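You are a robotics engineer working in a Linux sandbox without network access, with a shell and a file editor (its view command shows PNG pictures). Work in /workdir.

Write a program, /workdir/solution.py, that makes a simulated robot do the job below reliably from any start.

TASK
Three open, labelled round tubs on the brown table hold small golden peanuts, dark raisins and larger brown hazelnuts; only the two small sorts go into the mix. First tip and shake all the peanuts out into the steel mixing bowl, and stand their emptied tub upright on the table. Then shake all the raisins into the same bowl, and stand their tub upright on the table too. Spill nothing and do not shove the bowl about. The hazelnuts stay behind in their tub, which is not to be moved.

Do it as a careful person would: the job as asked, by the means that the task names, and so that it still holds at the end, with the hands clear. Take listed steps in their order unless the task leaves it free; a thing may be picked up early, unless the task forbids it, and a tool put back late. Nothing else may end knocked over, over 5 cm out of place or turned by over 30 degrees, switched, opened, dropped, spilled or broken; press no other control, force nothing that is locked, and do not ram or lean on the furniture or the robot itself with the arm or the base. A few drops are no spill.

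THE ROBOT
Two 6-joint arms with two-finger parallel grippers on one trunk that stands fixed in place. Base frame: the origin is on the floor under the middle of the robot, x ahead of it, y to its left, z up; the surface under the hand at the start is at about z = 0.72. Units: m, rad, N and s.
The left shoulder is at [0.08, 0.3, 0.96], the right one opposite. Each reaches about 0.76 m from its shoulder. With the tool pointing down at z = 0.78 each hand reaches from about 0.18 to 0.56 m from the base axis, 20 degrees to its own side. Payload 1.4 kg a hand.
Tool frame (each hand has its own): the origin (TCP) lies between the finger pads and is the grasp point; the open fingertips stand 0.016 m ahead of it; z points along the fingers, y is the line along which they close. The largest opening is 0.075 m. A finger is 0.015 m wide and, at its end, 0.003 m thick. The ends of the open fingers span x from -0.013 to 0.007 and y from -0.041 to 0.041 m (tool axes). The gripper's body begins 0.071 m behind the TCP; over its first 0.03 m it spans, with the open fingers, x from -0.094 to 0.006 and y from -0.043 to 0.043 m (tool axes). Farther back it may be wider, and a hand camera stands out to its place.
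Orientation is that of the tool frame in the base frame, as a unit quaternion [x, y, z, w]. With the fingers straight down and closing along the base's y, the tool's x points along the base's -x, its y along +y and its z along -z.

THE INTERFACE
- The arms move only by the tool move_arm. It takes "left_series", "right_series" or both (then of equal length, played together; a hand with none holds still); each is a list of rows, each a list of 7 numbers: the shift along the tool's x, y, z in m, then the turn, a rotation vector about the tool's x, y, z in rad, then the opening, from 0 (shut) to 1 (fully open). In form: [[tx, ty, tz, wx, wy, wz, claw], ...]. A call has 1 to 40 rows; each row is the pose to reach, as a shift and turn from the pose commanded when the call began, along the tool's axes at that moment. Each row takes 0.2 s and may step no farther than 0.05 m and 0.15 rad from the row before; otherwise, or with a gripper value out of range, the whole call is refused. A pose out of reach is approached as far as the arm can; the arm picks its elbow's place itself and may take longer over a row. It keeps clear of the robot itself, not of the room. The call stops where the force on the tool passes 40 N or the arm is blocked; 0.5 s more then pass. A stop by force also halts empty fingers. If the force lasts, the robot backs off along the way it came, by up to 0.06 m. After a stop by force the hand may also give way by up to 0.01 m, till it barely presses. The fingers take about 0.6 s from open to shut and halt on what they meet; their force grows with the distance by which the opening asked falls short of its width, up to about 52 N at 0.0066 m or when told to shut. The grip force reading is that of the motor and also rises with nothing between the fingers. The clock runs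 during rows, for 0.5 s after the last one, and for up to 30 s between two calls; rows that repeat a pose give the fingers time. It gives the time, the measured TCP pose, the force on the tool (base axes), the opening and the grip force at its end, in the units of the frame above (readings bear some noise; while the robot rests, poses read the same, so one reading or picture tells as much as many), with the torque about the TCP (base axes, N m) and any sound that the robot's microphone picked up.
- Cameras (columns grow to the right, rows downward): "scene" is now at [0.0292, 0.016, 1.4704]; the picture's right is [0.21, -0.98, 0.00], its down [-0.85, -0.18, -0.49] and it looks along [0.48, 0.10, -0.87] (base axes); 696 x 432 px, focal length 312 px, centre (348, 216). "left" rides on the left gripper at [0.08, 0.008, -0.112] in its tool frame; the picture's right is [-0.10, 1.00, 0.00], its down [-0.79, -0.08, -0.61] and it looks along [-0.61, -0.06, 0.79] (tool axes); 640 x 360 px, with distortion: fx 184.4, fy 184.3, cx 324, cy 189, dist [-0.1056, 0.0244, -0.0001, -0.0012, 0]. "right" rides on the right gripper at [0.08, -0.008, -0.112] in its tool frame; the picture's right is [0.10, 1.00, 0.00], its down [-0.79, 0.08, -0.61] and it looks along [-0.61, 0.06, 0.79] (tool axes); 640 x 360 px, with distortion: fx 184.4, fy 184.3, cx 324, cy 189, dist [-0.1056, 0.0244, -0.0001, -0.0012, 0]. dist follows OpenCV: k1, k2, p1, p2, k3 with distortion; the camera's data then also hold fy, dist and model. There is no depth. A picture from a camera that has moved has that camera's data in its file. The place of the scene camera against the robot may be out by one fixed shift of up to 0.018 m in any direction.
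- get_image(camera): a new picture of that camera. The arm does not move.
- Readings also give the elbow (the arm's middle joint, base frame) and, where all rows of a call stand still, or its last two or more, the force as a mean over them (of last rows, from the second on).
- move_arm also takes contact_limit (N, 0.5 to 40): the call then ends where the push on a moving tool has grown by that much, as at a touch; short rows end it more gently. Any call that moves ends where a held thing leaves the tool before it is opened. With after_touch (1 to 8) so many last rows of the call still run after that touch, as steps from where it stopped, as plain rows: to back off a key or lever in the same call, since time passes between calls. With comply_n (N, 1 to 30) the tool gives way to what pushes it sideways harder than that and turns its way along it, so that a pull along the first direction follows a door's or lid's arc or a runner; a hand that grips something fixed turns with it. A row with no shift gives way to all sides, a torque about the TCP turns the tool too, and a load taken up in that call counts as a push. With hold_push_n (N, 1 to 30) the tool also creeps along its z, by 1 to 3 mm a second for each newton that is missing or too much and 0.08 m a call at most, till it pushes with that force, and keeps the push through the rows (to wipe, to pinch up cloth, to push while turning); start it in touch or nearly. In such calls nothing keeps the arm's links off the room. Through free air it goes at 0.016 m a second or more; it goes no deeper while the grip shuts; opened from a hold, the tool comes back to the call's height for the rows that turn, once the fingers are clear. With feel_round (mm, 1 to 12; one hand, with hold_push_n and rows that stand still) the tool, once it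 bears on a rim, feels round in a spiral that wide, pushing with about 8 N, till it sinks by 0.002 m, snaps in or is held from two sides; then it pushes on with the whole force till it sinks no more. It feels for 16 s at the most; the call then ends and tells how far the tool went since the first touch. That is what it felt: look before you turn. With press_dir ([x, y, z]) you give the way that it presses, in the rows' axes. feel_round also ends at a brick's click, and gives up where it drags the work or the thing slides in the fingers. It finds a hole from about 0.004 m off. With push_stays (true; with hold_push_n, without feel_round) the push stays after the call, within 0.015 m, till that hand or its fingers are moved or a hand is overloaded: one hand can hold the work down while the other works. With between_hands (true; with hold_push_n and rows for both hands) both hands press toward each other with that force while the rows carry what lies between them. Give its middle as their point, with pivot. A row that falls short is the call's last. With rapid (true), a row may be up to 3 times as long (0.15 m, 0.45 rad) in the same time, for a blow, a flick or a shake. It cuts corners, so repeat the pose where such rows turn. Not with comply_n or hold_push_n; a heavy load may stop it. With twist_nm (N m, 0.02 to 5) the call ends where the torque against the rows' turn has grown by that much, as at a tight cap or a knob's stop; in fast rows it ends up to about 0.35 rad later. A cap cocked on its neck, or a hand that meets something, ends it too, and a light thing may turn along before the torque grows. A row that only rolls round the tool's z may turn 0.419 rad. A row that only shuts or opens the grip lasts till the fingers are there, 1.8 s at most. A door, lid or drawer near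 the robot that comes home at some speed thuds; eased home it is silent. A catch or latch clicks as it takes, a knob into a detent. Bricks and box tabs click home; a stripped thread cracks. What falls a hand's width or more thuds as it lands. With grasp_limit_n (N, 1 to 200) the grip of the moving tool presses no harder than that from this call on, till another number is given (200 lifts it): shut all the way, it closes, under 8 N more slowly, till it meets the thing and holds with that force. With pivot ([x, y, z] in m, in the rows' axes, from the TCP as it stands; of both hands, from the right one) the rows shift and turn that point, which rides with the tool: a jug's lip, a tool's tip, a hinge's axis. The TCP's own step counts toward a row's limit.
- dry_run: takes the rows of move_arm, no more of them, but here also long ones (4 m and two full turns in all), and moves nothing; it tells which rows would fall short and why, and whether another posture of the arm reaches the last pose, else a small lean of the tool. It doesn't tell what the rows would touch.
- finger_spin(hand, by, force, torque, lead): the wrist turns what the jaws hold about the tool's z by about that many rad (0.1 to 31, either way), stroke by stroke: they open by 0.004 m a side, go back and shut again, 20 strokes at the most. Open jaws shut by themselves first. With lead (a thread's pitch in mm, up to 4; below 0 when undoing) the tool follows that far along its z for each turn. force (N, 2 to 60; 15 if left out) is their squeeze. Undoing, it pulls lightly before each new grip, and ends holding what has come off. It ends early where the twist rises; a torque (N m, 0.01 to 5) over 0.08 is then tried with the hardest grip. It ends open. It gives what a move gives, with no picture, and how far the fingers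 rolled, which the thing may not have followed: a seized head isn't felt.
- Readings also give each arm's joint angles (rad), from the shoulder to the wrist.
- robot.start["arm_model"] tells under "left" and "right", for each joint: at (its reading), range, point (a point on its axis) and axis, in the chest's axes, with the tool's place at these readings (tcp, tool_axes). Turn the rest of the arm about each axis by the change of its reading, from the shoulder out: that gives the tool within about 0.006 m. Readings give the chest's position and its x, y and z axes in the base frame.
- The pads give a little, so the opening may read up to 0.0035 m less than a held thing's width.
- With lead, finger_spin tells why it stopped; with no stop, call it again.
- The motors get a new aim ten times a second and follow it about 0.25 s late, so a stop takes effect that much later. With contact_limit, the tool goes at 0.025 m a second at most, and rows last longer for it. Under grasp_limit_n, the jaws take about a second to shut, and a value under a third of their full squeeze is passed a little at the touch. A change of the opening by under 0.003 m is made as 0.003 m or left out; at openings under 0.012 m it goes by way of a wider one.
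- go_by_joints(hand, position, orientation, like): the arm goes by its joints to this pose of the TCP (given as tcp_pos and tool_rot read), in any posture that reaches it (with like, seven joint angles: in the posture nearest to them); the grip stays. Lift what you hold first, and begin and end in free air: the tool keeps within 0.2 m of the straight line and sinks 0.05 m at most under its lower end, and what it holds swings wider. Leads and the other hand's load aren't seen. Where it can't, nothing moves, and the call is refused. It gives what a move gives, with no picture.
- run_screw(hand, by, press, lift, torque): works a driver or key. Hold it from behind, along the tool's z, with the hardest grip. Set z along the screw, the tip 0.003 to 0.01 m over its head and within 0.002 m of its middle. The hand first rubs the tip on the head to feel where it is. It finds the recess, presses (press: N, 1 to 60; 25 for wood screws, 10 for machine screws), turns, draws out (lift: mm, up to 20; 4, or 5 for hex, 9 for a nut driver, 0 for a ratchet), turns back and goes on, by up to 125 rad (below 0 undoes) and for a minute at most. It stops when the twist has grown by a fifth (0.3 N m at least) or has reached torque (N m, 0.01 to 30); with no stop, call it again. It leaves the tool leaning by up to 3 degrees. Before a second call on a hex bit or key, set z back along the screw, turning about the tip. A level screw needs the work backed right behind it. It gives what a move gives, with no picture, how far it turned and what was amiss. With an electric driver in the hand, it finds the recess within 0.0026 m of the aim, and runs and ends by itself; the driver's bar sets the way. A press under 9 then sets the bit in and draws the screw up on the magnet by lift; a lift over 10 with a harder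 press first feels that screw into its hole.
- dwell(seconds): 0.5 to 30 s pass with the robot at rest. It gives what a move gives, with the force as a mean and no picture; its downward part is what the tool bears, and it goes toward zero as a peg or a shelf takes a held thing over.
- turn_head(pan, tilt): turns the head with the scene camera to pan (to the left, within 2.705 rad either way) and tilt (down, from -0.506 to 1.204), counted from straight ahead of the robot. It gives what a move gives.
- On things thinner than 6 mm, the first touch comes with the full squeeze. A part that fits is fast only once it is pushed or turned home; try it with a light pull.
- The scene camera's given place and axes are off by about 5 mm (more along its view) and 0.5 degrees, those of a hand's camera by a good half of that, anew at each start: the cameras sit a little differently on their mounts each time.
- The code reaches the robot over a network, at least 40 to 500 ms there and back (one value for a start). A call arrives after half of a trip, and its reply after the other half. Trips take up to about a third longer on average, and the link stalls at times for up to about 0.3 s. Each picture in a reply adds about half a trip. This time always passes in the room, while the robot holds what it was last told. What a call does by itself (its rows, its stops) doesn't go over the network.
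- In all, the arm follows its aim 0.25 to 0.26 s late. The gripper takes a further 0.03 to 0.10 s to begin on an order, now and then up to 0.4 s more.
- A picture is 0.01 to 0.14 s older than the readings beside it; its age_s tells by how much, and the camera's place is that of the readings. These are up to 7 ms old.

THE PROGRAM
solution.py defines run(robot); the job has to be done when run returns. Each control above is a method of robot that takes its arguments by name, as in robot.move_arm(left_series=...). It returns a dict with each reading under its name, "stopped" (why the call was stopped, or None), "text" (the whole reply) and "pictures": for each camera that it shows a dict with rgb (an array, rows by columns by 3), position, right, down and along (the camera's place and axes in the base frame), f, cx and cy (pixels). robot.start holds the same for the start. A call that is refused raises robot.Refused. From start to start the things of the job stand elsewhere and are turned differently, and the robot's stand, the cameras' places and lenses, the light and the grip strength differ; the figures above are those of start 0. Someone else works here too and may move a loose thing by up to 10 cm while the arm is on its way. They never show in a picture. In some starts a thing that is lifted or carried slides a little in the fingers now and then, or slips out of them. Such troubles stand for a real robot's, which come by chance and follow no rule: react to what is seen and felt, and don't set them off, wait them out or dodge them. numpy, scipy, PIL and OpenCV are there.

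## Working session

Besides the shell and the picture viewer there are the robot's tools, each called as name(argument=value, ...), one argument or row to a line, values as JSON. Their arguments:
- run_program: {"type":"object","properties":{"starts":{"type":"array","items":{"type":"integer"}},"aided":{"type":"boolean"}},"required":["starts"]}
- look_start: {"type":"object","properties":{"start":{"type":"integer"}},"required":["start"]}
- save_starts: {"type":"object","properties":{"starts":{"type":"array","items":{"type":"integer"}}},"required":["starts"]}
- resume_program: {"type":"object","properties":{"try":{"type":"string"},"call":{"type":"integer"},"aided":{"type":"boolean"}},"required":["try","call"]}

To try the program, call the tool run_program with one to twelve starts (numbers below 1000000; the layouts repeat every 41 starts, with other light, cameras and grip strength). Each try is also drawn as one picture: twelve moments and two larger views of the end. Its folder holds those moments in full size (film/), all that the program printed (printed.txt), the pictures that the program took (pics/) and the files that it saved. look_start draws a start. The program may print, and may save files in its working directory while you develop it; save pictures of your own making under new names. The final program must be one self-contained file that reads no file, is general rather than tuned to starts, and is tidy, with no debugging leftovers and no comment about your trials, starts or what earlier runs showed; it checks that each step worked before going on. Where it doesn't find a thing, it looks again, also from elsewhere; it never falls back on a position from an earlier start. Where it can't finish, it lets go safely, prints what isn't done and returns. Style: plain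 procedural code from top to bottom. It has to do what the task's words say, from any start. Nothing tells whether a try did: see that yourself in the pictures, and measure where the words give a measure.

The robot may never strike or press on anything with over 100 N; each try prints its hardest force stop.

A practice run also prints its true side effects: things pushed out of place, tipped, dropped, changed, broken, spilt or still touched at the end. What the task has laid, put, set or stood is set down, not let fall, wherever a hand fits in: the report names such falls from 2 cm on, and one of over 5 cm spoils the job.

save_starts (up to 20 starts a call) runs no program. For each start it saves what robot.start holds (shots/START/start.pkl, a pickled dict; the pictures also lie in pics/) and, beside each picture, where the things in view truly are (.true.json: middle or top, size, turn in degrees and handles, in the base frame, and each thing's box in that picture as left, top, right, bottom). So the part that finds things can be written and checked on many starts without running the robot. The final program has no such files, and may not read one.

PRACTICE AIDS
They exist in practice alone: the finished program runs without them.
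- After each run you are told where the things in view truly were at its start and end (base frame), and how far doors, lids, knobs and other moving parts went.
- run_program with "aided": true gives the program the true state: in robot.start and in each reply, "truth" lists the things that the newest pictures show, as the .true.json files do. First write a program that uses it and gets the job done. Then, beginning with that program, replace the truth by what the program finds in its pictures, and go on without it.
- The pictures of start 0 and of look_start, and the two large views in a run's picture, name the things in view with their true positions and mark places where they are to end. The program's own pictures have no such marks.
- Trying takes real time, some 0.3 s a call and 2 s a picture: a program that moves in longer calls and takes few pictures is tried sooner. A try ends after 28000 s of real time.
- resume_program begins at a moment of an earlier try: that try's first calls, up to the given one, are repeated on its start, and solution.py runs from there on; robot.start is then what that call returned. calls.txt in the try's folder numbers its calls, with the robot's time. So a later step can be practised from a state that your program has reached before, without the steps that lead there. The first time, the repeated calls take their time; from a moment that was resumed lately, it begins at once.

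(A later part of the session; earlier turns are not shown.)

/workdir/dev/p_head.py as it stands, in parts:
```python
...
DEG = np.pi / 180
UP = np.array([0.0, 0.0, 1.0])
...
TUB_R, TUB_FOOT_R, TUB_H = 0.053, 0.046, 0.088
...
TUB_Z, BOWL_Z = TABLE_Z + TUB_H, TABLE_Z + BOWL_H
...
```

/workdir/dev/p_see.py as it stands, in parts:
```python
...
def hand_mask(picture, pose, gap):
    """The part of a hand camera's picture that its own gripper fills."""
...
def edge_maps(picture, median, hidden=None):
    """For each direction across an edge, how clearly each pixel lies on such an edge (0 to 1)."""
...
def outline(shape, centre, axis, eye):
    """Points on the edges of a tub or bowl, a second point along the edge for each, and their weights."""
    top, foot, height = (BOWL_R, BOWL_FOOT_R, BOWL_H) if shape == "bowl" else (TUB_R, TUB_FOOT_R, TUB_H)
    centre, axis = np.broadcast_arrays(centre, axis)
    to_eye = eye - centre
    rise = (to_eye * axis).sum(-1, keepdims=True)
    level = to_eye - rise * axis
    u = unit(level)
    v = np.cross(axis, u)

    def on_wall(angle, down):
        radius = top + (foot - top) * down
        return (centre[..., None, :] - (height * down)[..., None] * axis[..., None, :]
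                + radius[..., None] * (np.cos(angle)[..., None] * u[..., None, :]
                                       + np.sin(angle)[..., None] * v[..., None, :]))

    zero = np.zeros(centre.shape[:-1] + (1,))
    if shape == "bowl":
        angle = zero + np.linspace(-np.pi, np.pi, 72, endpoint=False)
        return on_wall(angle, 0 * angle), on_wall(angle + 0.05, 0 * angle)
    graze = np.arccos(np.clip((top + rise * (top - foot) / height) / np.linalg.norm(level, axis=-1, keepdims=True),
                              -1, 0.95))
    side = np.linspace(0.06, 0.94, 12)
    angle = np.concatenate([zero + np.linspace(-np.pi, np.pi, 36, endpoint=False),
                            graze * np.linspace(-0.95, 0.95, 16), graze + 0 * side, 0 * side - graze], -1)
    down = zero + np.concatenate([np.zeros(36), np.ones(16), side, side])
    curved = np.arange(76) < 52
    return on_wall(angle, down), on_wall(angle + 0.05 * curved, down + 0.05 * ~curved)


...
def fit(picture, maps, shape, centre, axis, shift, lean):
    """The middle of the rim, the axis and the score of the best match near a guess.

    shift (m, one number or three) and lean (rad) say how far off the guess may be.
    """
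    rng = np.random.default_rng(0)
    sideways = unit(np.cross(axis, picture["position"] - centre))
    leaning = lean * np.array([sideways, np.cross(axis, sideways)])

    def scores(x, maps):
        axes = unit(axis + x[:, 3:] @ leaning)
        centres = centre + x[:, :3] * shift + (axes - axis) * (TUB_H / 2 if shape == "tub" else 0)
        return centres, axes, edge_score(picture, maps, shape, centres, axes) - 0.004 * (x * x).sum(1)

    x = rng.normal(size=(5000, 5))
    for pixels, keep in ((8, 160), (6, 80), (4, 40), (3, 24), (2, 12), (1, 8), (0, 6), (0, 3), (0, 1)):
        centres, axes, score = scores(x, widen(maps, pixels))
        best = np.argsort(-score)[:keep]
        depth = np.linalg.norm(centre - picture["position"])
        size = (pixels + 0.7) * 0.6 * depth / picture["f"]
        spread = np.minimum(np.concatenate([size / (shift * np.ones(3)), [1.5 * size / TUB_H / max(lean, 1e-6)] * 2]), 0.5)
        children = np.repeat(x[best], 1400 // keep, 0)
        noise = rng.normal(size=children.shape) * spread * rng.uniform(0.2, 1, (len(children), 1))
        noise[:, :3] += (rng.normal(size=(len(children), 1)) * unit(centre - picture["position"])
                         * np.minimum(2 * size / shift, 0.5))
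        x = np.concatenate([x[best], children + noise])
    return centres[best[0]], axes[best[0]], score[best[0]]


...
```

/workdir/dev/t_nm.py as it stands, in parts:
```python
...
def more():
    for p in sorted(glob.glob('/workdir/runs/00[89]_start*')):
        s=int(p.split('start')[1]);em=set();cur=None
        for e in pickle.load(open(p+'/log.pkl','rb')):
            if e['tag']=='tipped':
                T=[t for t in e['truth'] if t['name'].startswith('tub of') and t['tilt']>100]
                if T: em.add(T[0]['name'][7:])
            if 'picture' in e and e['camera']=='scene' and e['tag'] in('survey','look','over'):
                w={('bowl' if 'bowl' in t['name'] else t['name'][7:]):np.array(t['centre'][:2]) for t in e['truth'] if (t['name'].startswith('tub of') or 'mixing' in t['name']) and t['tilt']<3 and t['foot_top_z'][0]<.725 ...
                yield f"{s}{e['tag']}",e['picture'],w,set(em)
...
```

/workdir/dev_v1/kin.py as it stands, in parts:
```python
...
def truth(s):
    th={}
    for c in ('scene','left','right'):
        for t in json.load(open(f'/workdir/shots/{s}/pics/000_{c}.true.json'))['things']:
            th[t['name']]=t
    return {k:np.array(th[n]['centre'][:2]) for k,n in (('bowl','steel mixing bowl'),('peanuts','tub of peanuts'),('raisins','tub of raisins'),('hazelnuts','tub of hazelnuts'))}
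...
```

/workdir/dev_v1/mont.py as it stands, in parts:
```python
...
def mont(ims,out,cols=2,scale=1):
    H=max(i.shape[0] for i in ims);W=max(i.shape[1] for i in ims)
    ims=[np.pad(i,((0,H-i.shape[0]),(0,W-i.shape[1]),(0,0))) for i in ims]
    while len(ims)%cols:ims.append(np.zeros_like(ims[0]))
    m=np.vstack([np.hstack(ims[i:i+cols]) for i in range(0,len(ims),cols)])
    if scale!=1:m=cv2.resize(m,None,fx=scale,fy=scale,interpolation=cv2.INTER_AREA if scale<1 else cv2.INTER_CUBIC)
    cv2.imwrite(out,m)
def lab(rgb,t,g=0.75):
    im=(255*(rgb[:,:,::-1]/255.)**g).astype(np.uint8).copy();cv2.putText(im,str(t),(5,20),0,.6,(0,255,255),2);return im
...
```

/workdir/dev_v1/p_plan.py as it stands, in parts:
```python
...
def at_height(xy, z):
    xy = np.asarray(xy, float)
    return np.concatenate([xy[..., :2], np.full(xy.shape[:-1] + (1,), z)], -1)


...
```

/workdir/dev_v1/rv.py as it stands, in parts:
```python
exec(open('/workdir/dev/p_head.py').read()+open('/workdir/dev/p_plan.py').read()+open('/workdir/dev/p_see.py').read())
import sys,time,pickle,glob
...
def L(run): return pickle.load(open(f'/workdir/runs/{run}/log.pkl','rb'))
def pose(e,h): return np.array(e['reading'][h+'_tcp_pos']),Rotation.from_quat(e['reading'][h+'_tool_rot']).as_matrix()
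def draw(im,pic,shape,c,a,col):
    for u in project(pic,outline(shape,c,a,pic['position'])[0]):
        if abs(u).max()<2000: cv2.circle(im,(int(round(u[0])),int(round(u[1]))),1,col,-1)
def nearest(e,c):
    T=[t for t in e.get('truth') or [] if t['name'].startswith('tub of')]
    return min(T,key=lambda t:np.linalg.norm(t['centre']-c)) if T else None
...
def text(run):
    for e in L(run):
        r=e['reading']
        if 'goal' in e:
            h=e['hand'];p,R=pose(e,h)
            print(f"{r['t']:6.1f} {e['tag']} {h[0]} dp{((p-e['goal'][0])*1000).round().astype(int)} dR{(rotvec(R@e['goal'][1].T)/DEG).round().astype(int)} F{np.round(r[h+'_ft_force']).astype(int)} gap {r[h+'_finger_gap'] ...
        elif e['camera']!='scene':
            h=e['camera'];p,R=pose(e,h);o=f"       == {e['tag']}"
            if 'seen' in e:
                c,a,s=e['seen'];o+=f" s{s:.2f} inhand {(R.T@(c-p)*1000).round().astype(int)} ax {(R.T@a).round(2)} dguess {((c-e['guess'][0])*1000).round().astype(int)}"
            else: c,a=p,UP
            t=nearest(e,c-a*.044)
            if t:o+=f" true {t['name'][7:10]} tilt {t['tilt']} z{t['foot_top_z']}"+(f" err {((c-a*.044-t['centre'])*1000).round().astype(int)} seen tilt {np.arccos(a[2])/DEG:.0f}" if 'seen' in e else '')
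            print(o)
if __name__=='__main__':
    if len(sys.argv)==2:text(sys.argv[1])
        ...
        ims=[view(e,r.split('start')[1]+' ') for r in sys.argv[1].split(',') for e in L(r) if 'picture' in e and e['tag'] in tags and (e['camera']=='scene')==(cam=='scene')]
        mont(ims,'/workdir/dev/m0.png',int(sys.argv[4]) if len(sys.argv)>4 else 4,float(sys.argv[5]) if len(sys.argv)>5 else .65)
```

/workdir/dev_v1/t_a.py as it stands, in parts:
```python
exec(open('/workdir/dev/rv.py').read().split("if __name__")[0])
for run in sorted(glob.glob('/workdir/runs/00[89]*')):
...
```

```bash
cd /workdir; python3 - <<'E'
s=open('dev/p_see.py').read()
s=s.replace('''    shift (m, one number or three) and lean (rad) say how far off the guess may be.
''','''    shift (m, one number or x, y, z) and lean (rad, one number or across and toward the camera) say
    how far off the guess may be.
''')
s=s.replace('''    leaning = lean * np.array([sideways, np.cross(axis, sideways)])
''','''    shift, lean = shift * np.ones(3), lean * np.ones(2)
    leaning = lean[:, None] * [sideways, np.cross(axis, sideways)]
''')
s=s.replace('''np.concatenate([size / (shift * np.ones(3)), [1.5 * size / TUB_H / max(lean, 1e-6)] * 2])''','''np.concatenate([size / shift, 1.5 * size / TUB_H / lean])''')
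s=s.replace('''        angle = zero + np.linspace(-np.pi, np.pi, 72, endpoint=False)
        return on_wall(angle, 0 * angle), on_wall(angle + 0.05, 0 * angle)''','''        angle = zero + np.linspace(-np.pi, np.pi, 72, endpoint=False)
        return on_wall(angle, 0 * angle), on_wall(angle + 0.05, 0 * angle)''')
open('dev/p_see.py','w').write(s)
E
cat > dev/t_bowl.py <<'E'
exec(open('/workdir/dev/rv.py').read().split("if __name__")[0])
rng=np.random.default_rng(1);ims=[]
for r in sorted(glob.glob('/workdir/runs/00[89]_start*')):
    r=r.split('/')[-1]
    for e in L(r):
        if e['tag']=='half' and e['camera']!='scene':
            B=[t for t in e['truth'] if 'mixing' in t['name']]
            c,a,s=e['seen'];t=nearest(e,c-a*.044)
            if not B or t['tilt']<30:continue
            h=e['camera'];pic=e['picture'];maps=edge_maps(pic,5,hand_mask(pic,pose(e,h),e['reading'][h+'_finger_gap']))
            b=at_height(B[0]['centre'],BOWL_Z);o=f'{r[4:]:8s} tuberr {((c-a*.044-t["centre"])*1000).round()}'
            for k in range(2):
                cb,ab,sb=fit(pic,maps,'bowl',b+rng.normal(size=3)*.015,UP,.018,3*DEG)
                o+=f' | {sb:.2f} rel {((cb-b-(c-a*.044-t["centre"]))*1000).round()} tilt {np.arccos(ab[2])/DEG:.0f}'
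            a_=rng.uniform(0,7);cf,_,sf=fit(pic,maps,'bowl',b+.08*np.array([np.cos(a_),np.sin(a_),0]),UP,.018,3*DEG)
            print(o,f'| far {sf:.2f} {np.linalg.norm(cf-cb):.3f}')
            im=lab(pic['rgb'],r[4:]);draw(im,pic,'bowl',cb,ab,(0,255,0));ims.append(im)
mont(ims[:16],'/workdir/dev/m0.png',4,.6)
E
python3 dev/t_bowl.py
```

```text
start14  tuberr [-7. -2. -0.] | 0.53 rel [ 7. -3.  4.] tilt 6 | 0.52 rel [ 7. -2.  5.] tilt 5 | far 0.45 0.013
start14  tuberr [-5. -4. -2.] | 0.51 rel [ 13. -12.  -6.] tilt 3 | 0.52 rel [ 13. -12.  -5.] tilt 4 | far 0.48 0.001
start2   tuberr [4. 1. 4.] | 0.57 rel [ 5. -4.  2.] tilt 2 | 0.57 rel [ 5. -4.  2.] tilt 2 | far 0.51 0.000
start2   tuberr [ 6. -0.  3.] | 0.55 rel [ 2. -3.  4.] tilt 1 | 0.52 rel [ 2. -2.  4.] tilt 1 | far 0.46 0.001
start3   tuberr [-4. 13. 12.] | 0.51 rel [10. -1.  2.] tilt 2 | 0.50 rel [10. -1.  2.] tilt 2 | far 0.41 0.010
start3   tuberr [1. 0. 6.] | 0.51 rel [  3.  -4. -16.] tilt 6 | 0.51 rel [  3.  -4. -18.] tilt 5 | far 0.44 0.003
start8   tuberr [-0.  0.  2.] | 0.54 rel [-11.   2.   2.] tilt 3 | 0.54 rel [-10.   1.   1.] tilt 3 | far 0.37 0.014
start8   tuberr [-1. -8.  5.] | 0.55 rel [ 2. -6. -7.] tilt 6 | 0.55 rel [ 2. -5. -7.] tilt 7 | far 0.45 0.010
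start0   tuberr [ 8. -2. -0.] | 0.48 rel [ -9.   0. -10.] tilt 3 | 0.46 rel [ 1. 13. 11.] tilt 4 | far 0.39 0.027
start0   tuberr [ 6. -2.  3.] | 0.56 rel [-4.  4. -5.] tilt 2 | 0.56 rel [-4.  5. -3.] tilt 2 | far 0.32 0.054
start1   tuberr [2. 7. 0.] | 0.58 rel [-5. -4. -5.] tilt 3 | 0.58 rel [-4. -4. -3.] tilt 3 | far 0.50 0.001
start1   tuberr [ 3.  6. -2.] | 0.61 rel [-4. -5.  0.] tilt 4 | 0.61 rel [-4. -4. -1.] tilt 3 | far 0.32 0.079
start12  tuberr [ 4. -2.  8.] | 0.55 rel [ 4. -1. -1.] tilt 4 | 0.56 rel [ 3.  0. -2.] tilt 6 | far 0.48 0.001
start16  tuberr [-0.  2.  6.] | 0.37 rel [-12.   1. -32.] tilt 3 | 0.36 rel [-13.   1. -33.] tilt 4 | far 0.32 0.012
start16  tuberr [0. 1. 6.] | 0.49 rel [ -5.  -2. -12.] tilt 3 | 0.49 rel [ -3.  -3. -14.] tilt 1 | far 0.43 0.002
start19  tuberr [2. 2. 8.] | 0.58 rel [ 2. -7. -2.] tilt 2 | 0.57 rel [ 3. -8. -0.] tilt 2 | far 0.40 0.014
start19  tuberr [ 2. -3.  3.] | 0.54 rel [ 8. -6. -9.] tilt 4 | 0.54 rel [ 8. -6. -9.] tilt 4 | far 0.47 0.012
start22  tuberr [ 1. -1.  3.] | 0.52 rel [ -1.   1. -12.] tilt 1 | 0.54 rel [-5.  8. -3.] tilt 1 | far 0.46 0.012
start22  tuberr [ 2.  6. -2.] | 0.54 rel [-3.  2.  7.] tilt 2 | 0.56 rel [-3.  2.  4.] tilt 4 | far 0.31 0.095
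start26  tuberr [-1. -3.  5.] | 0.38 rel [  0.  -1. -24.] tilt 3 | 0.38 rel [  1.  -0. -23.] tilt 3 | far 0.31 0.101
start26  tuberr [-1. -3.  3.] | 0.37 rel [ -1.   5. -10.] tilt 3 | 0.38 rel [ -2.   6. -10.] tilt 2 | far 0.30 0.064
start5   tuberr [ 2.  1. -3.] | 0.58 rel [ 2. -1.  6.] tilt 2 | 0.58 rel [ 2. -0.  5.] tilt 2 | far 0.52 0.002
start5   tuberr [ 2.  1. -2.] | 0.60 rel [2. 0. 4.] tilt 2 | 0.61 rel [2. 1. 4.] tilt 2 | far 0.54 0.000
```

View /workdir/dev/m0.png

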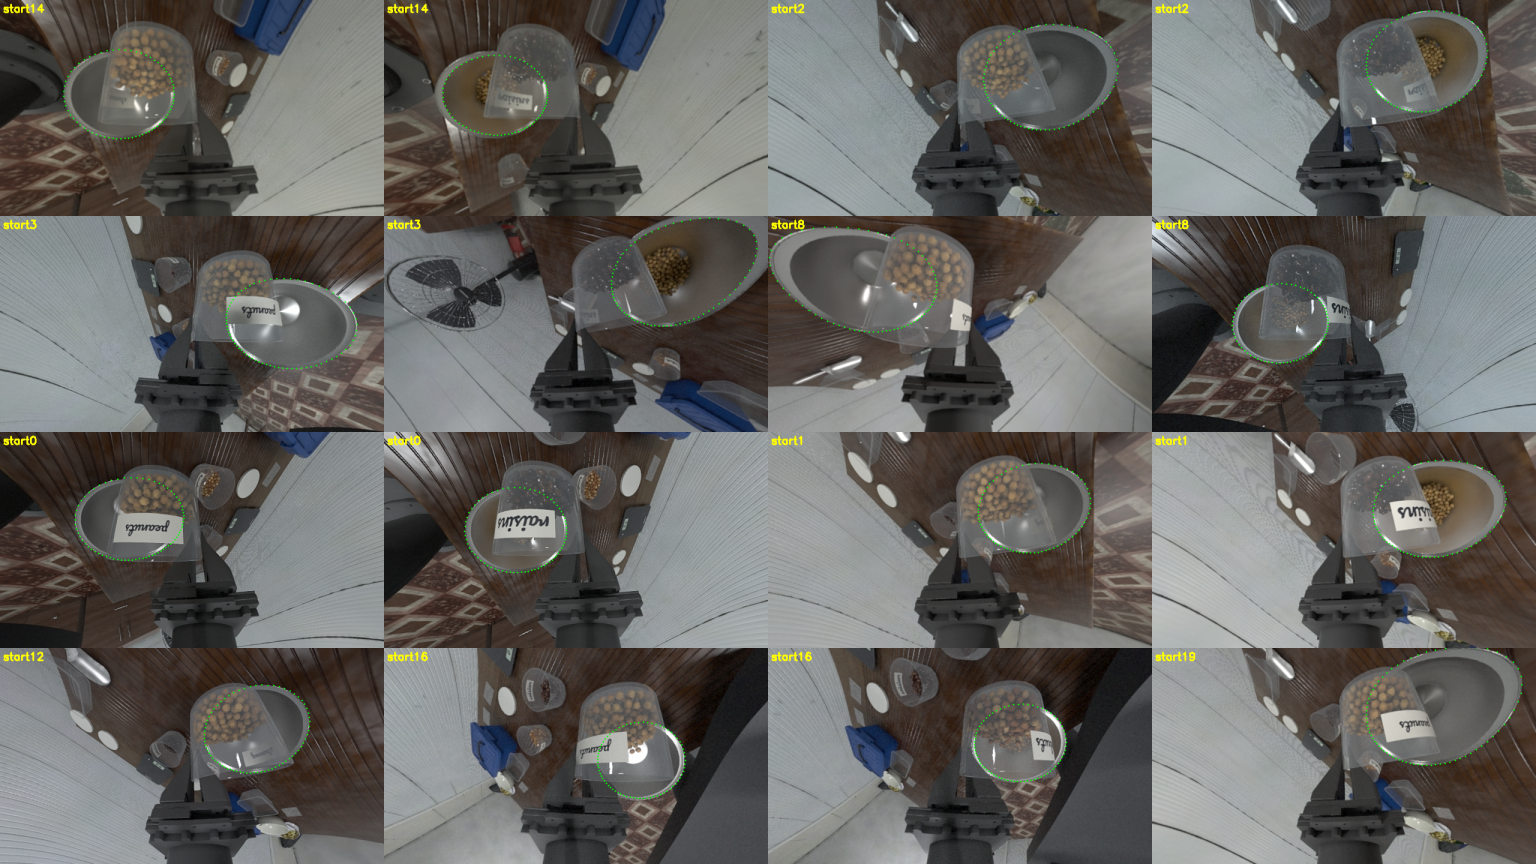

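```bash
cd /workdir; cat > dev/t_z.py <<'E'
exec(open('/workdir/dev/rv.py').read().split("if __name__")[0])
for r in sorted(glob.glob('/workdir/runs/'+sys.argv[1]+'_start*')):
    r=r.split('/')[-1];o=r[4:]
    for e in L(r):
        if 'seen' in e and e['tag'] in('look','in','lift','half','down','left'):
            c,a,s=e['seen'];t=nearest(e,c-a*.044)
            if t is None:continue
            if e['tag']=='look':o+='\n   '
            d=(c-a*.044-t['centre'])*1000
            o+=f" {e['tag']}{d.round().astype(int) if e['tag'] in('look','down') else int(d[2])}"+(f"@{np.round(t['centre'][:2],2)}" if e['tag'] in('look','down') else '')
    print(o)
E
python3 dev/t_z.py '00[89]'
```

```text
start14
    look[-3  4  7]@[ 0.61 -0.08] in6 lift7 half0 down[-6 -1  7]@[ 0.52 -0.09] left8
    look[1 1 8]@[0.77 0.01] in9 lift10 half-2 down[ 5 -4  0]@[0.65 0.05] left5
start2
    look[  0 -10  11]@[ 0.53 -0.08] in11 lift13 half4 down[ 2 -9  7]@[ 0.53 -0.06] left11
    look[ 4 -6 10]@[0.68 0.13] in9 lift12 half3 down[ 2 -4  8]@[0.6  0.17] left6
start3
    look[ 7  1 12]@[ 0.61 -0.08] in11 lift12 half12 down[4 5 5]@[ 0.57 -0.13] left4
    look[-5 -5  4]@[0.74 0.03] in0 lift2 half6 down[ 3 -1 -1]@[0.57 0.28] left1
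start8
    look[-3 -7 -6]@[ 0.77 -0.04] in-10 lift-5 half2 down[ 2  1 -7]@[ 0.64 -0.07] left-3
    look[ 8 -1  9]@[0.69 0.1 ] in10 lift13 half5 down[1 4 7]@[0.58 0.3 ] left2
start0
    look[3 4 1]@[ 0.57 -0.07] in-1 lift0 half0 down[ 4  4 -3]@[0.57 0.41] left0
    look[-2  3 -3]@[0.76 0.05] in-5 lift-2 half3 down[ 2 -1  0]@[ 0.53 -0.08] left3
start1
    look[-5  6 -5]@[ 0.5  -0.14] in-4 lift-2 half0 down[ 5  1 -5]@[ 0.53 -0.05] left-3
    look[-8 -5 -4]@[0.67 0.14] in-8 lift-6 half-2
start12
    look[ 3 -7 25]@[ 0.71 -0.11] in23 lift23 half7
start16
    look[-8 -3 -5]@[ 0.21 -0.44] in-3 lift-2 half6 down[-4 -4 -1]@[ 0.37 -0.46] left0
    look[ 0 -1  3]@[ 0.63 -0.25] in1 lift3 half5 down[1 1 0]@[ 0.63 -0.23] left3
start19
    look[-2 -7 14]@[ 0.62 -0.13] in11 lift13 half7 down[-1 -7  7]@[ 0.58 -0.02] left7
    look[ 2 -4 14]@[0.76 0.1 ] in11 lift13 half2 down[1 8 8]@[0.63 0.48] left11
start22
    look[-2  9  1]@[0.7  0.04] in-5 lift-5 half2 down[1 1 2]@[ 0.55 -0.06] left1
    look[-2  4 -5]@[0.73 0.17] in-4 lift-3 half-2 down[ 0  0 -3]@[0.63 0.44] left-1
start24
    look[ -8   2 -29]@[0.78 0.04] in-26
start26
    look[ 5  1 13]@[ 0.71 -0.07] in10 lift10 down[-70  79   4]@[ 0.69 -0.03] left7
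    look[-8 -8 -3]@[ 0.69 -0.03] in-10 lift-3 half5 down[-2 -3 -9]@[0.61 0.06] left-4
    look[ -3 -16 -13]@[0.58 0.24] in-11 lift-13 half3 down[ 0 -6 -8]@[0.47 0.18] left-2
start4
    look[ 6 -7 16]@[ 0.62 -0.03] in14 lift19 half154 down[24  7  7]@[ 0.6  -0.05] left20
start5
    look[1 1 2]@[ 0.73 -0.01] in3 lift4 half-2 down[ 1 -2  3]@[ 0.59 -0.01] left7
    look[0 1 2]@[0.76 0.18] in1 lift1 half-1 down[-1  0  1]@[0.61 0.41] left2
```

```bash
cd /workdir; cat > dev/t_nb.py <<'E'
exec(open('/workdir/dev/rv.py').read().split("if __name__")[0])
from kin import truth
rng=np.random.default_rng(1);ims=[]
for r in sorted(glob.glob('/workdir/runs/009_start*')):
    r=r.split('/')[-1];w=truth(int(r.split('start')[1])%41)
    for e in L(r):
        for t in e.get('truth') or []:
            if t['name'].startswith('tub of') and t['tilt']<2:w[t['name'][7:]]=np.array(t['centre'][:2])
        if e['tag']=='look' and e['camera']!='scene':
            h=e['camera'];pic=e['picture'];maps=edge_maps(pic,5,hand_mask(pic,pose(e,h),e['reading'][h+'_finger_gap']))
            o=f'{r[9:]:3s}';im=lab(pic['rgb'],r[4:]);off=rng.normal(size=3)*[.017,.012,0]
            for k in w:
                sh='bowl' if k=='bowl' else 'tub';b=at_height(w[k],BOWL_Z if k=='bowl' else TUB_Z)
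                c,a,s=fit(pic,maps,sh,b+off,UP,.018,3*DEG)
                o+=f" | {k[:3]} d{np.linalg.norm(b-pic['position']):.2f} {s:.2f} {((c-b)*1000).round().astype(int)}"
                draw(im,pic,sh,c,a,(0,255,0) if s>.42 else (0,0,255))
            print(o);ims.append(im)
mont(ims[:16],'/workdir/dev/m0.png',4,.6)
E
python3 dev/t_nb.py
```

```text
0   | bow d0.22 0.45 [11  3  1] | pea d0.26 0.56 [3 3 1] | rai d0.41 0.48 [ 2 -3  2] | haz d0.42 0.34 [ 6 -3  8]
0   | bow d0.20 0.41 [ 6 14 -9] | pea d0.41 0.33 [ 4 -4  7] | rai d0.27 0.62 [-2  1 -3] | haz d0.32 0.46 [3 3 2]
1   | bow d0.21 0.20 [-9  7  0] | pea d0.25 0.56 [-4  9 -4] | rai d0.33 0.20 [-9  7  0] | haz d0.41 0.20 [-9  7  0]
1   | bow d0.21 0.47 [-2 -9 -4] | pea d0.40 0.36 [-12  -9   1] | rai d0.26 0.61 [-5 -4 -4] | haz d0.17 0.33 [  0  -9 -12]
12  | bow d0.16 0.25 [-10 -16 -11] | pea d0.28 0.56 [-1 -1 27] | rai d0.21 0.19 [-35 -58   1] | haz d0.23 0.20 [-13  -2   0]
16  | bow d0.48 0.41 [ 13  31 -26] | pea d0.27 0.59 [-8 -3 -4] | rai d0.56 0.41 [-13   8 -10] | haz d0.70 0.42 [ 27 -29  56]
16  | bow d0.18 0.20 [-13  -3   0] | pea d0.24 0.20 [24 -4 -3] | rai d0.23 0.63 [ 4 -1  6] | haz d0.26 0.61 [0 0 4]
19  | bow d0.21 0.20 [-5 15  0] | pea d0.27 0.56 [-2 -5 14] | rai d0.29 0.20 [-5 16  0] | haz d0.39 0.20 [-4 15  0]
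19  | bow d0.17 0.42 [ 9  3 -4] | pea d0.18 0.20 [-46 -23   0] | rai d0.26 0.53 [ 0 -2 14] | haz d0.35 0.45 [ -5 -11   8]
22  | bow d0.23 0.53 [2 6 7] | pea d0.26 0.59 [-1  7  0] | rai d0.33 0.49 [-15  -2  18] | haz d0.51 0.25 [-21 -31 -49]
22  | bow d0.20 0.47 [  3  -9 -10] | pea d0.41 0.37 [ -4  -1 -14] | rai d0.25 0.61 [-1  3 -5] | haz d0.25 0.27 [ 50 -40 -13]
24  | bow d0.18 0.39 [  5  16 -20] | pea d0.27 0.48 [ -5   0 -28] | rai d0.33 0.48 [ -5  -6 -20] | haz d0.48 0.34 [72 38 21]
26  | bow d0.21 0.34 [12 -2  6] | pea d0.26 0.57 [ 4  1 13] | rai d0.34 0.41 [ 0 -3 14] | haz d0.30 0.52 [ 1 -3  8]
26  | bow d0.16 0.33 [ 2 -3 -9] | pea d0.25 0.63 [-7 -8 -5] | rai d0.38 0.50 [ -6 -11 -15] | haz d0.38 0.53 [ -2 -11  -2]
26  | bow d0.25 0.20 [ -1 -12   0] | pea d0.19 0.19 [-2 37 14] | rai d0.32 0.35 [ 19   4 -33] | haz d0.27 0.56 [ -2 -14 -11]
4   | bow d0.18 0.20 [2 1 0] | pea d0.24 0.57 [ 4 -5 15] | rai d0.29 0.42 [ 10 -11  13] | haz d0.33 0.20 [1 1 0]
5   | bow d0.19 0.28 [ 6  4 -4] | pea d0.27 0.50 [0 1 2] | rai d0.21 0.18 [ 16 -31  37] | haz d0.24 0.20 [10 11  0]
5   | bow d0.22 0.42 [ -1  -5 -16] | pea d0.35 0.49 [-6  4 -9] | rai d0.26 0.58 [-2  0  3] | haz d0.20 0.31 [ 34 -11  20]
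```

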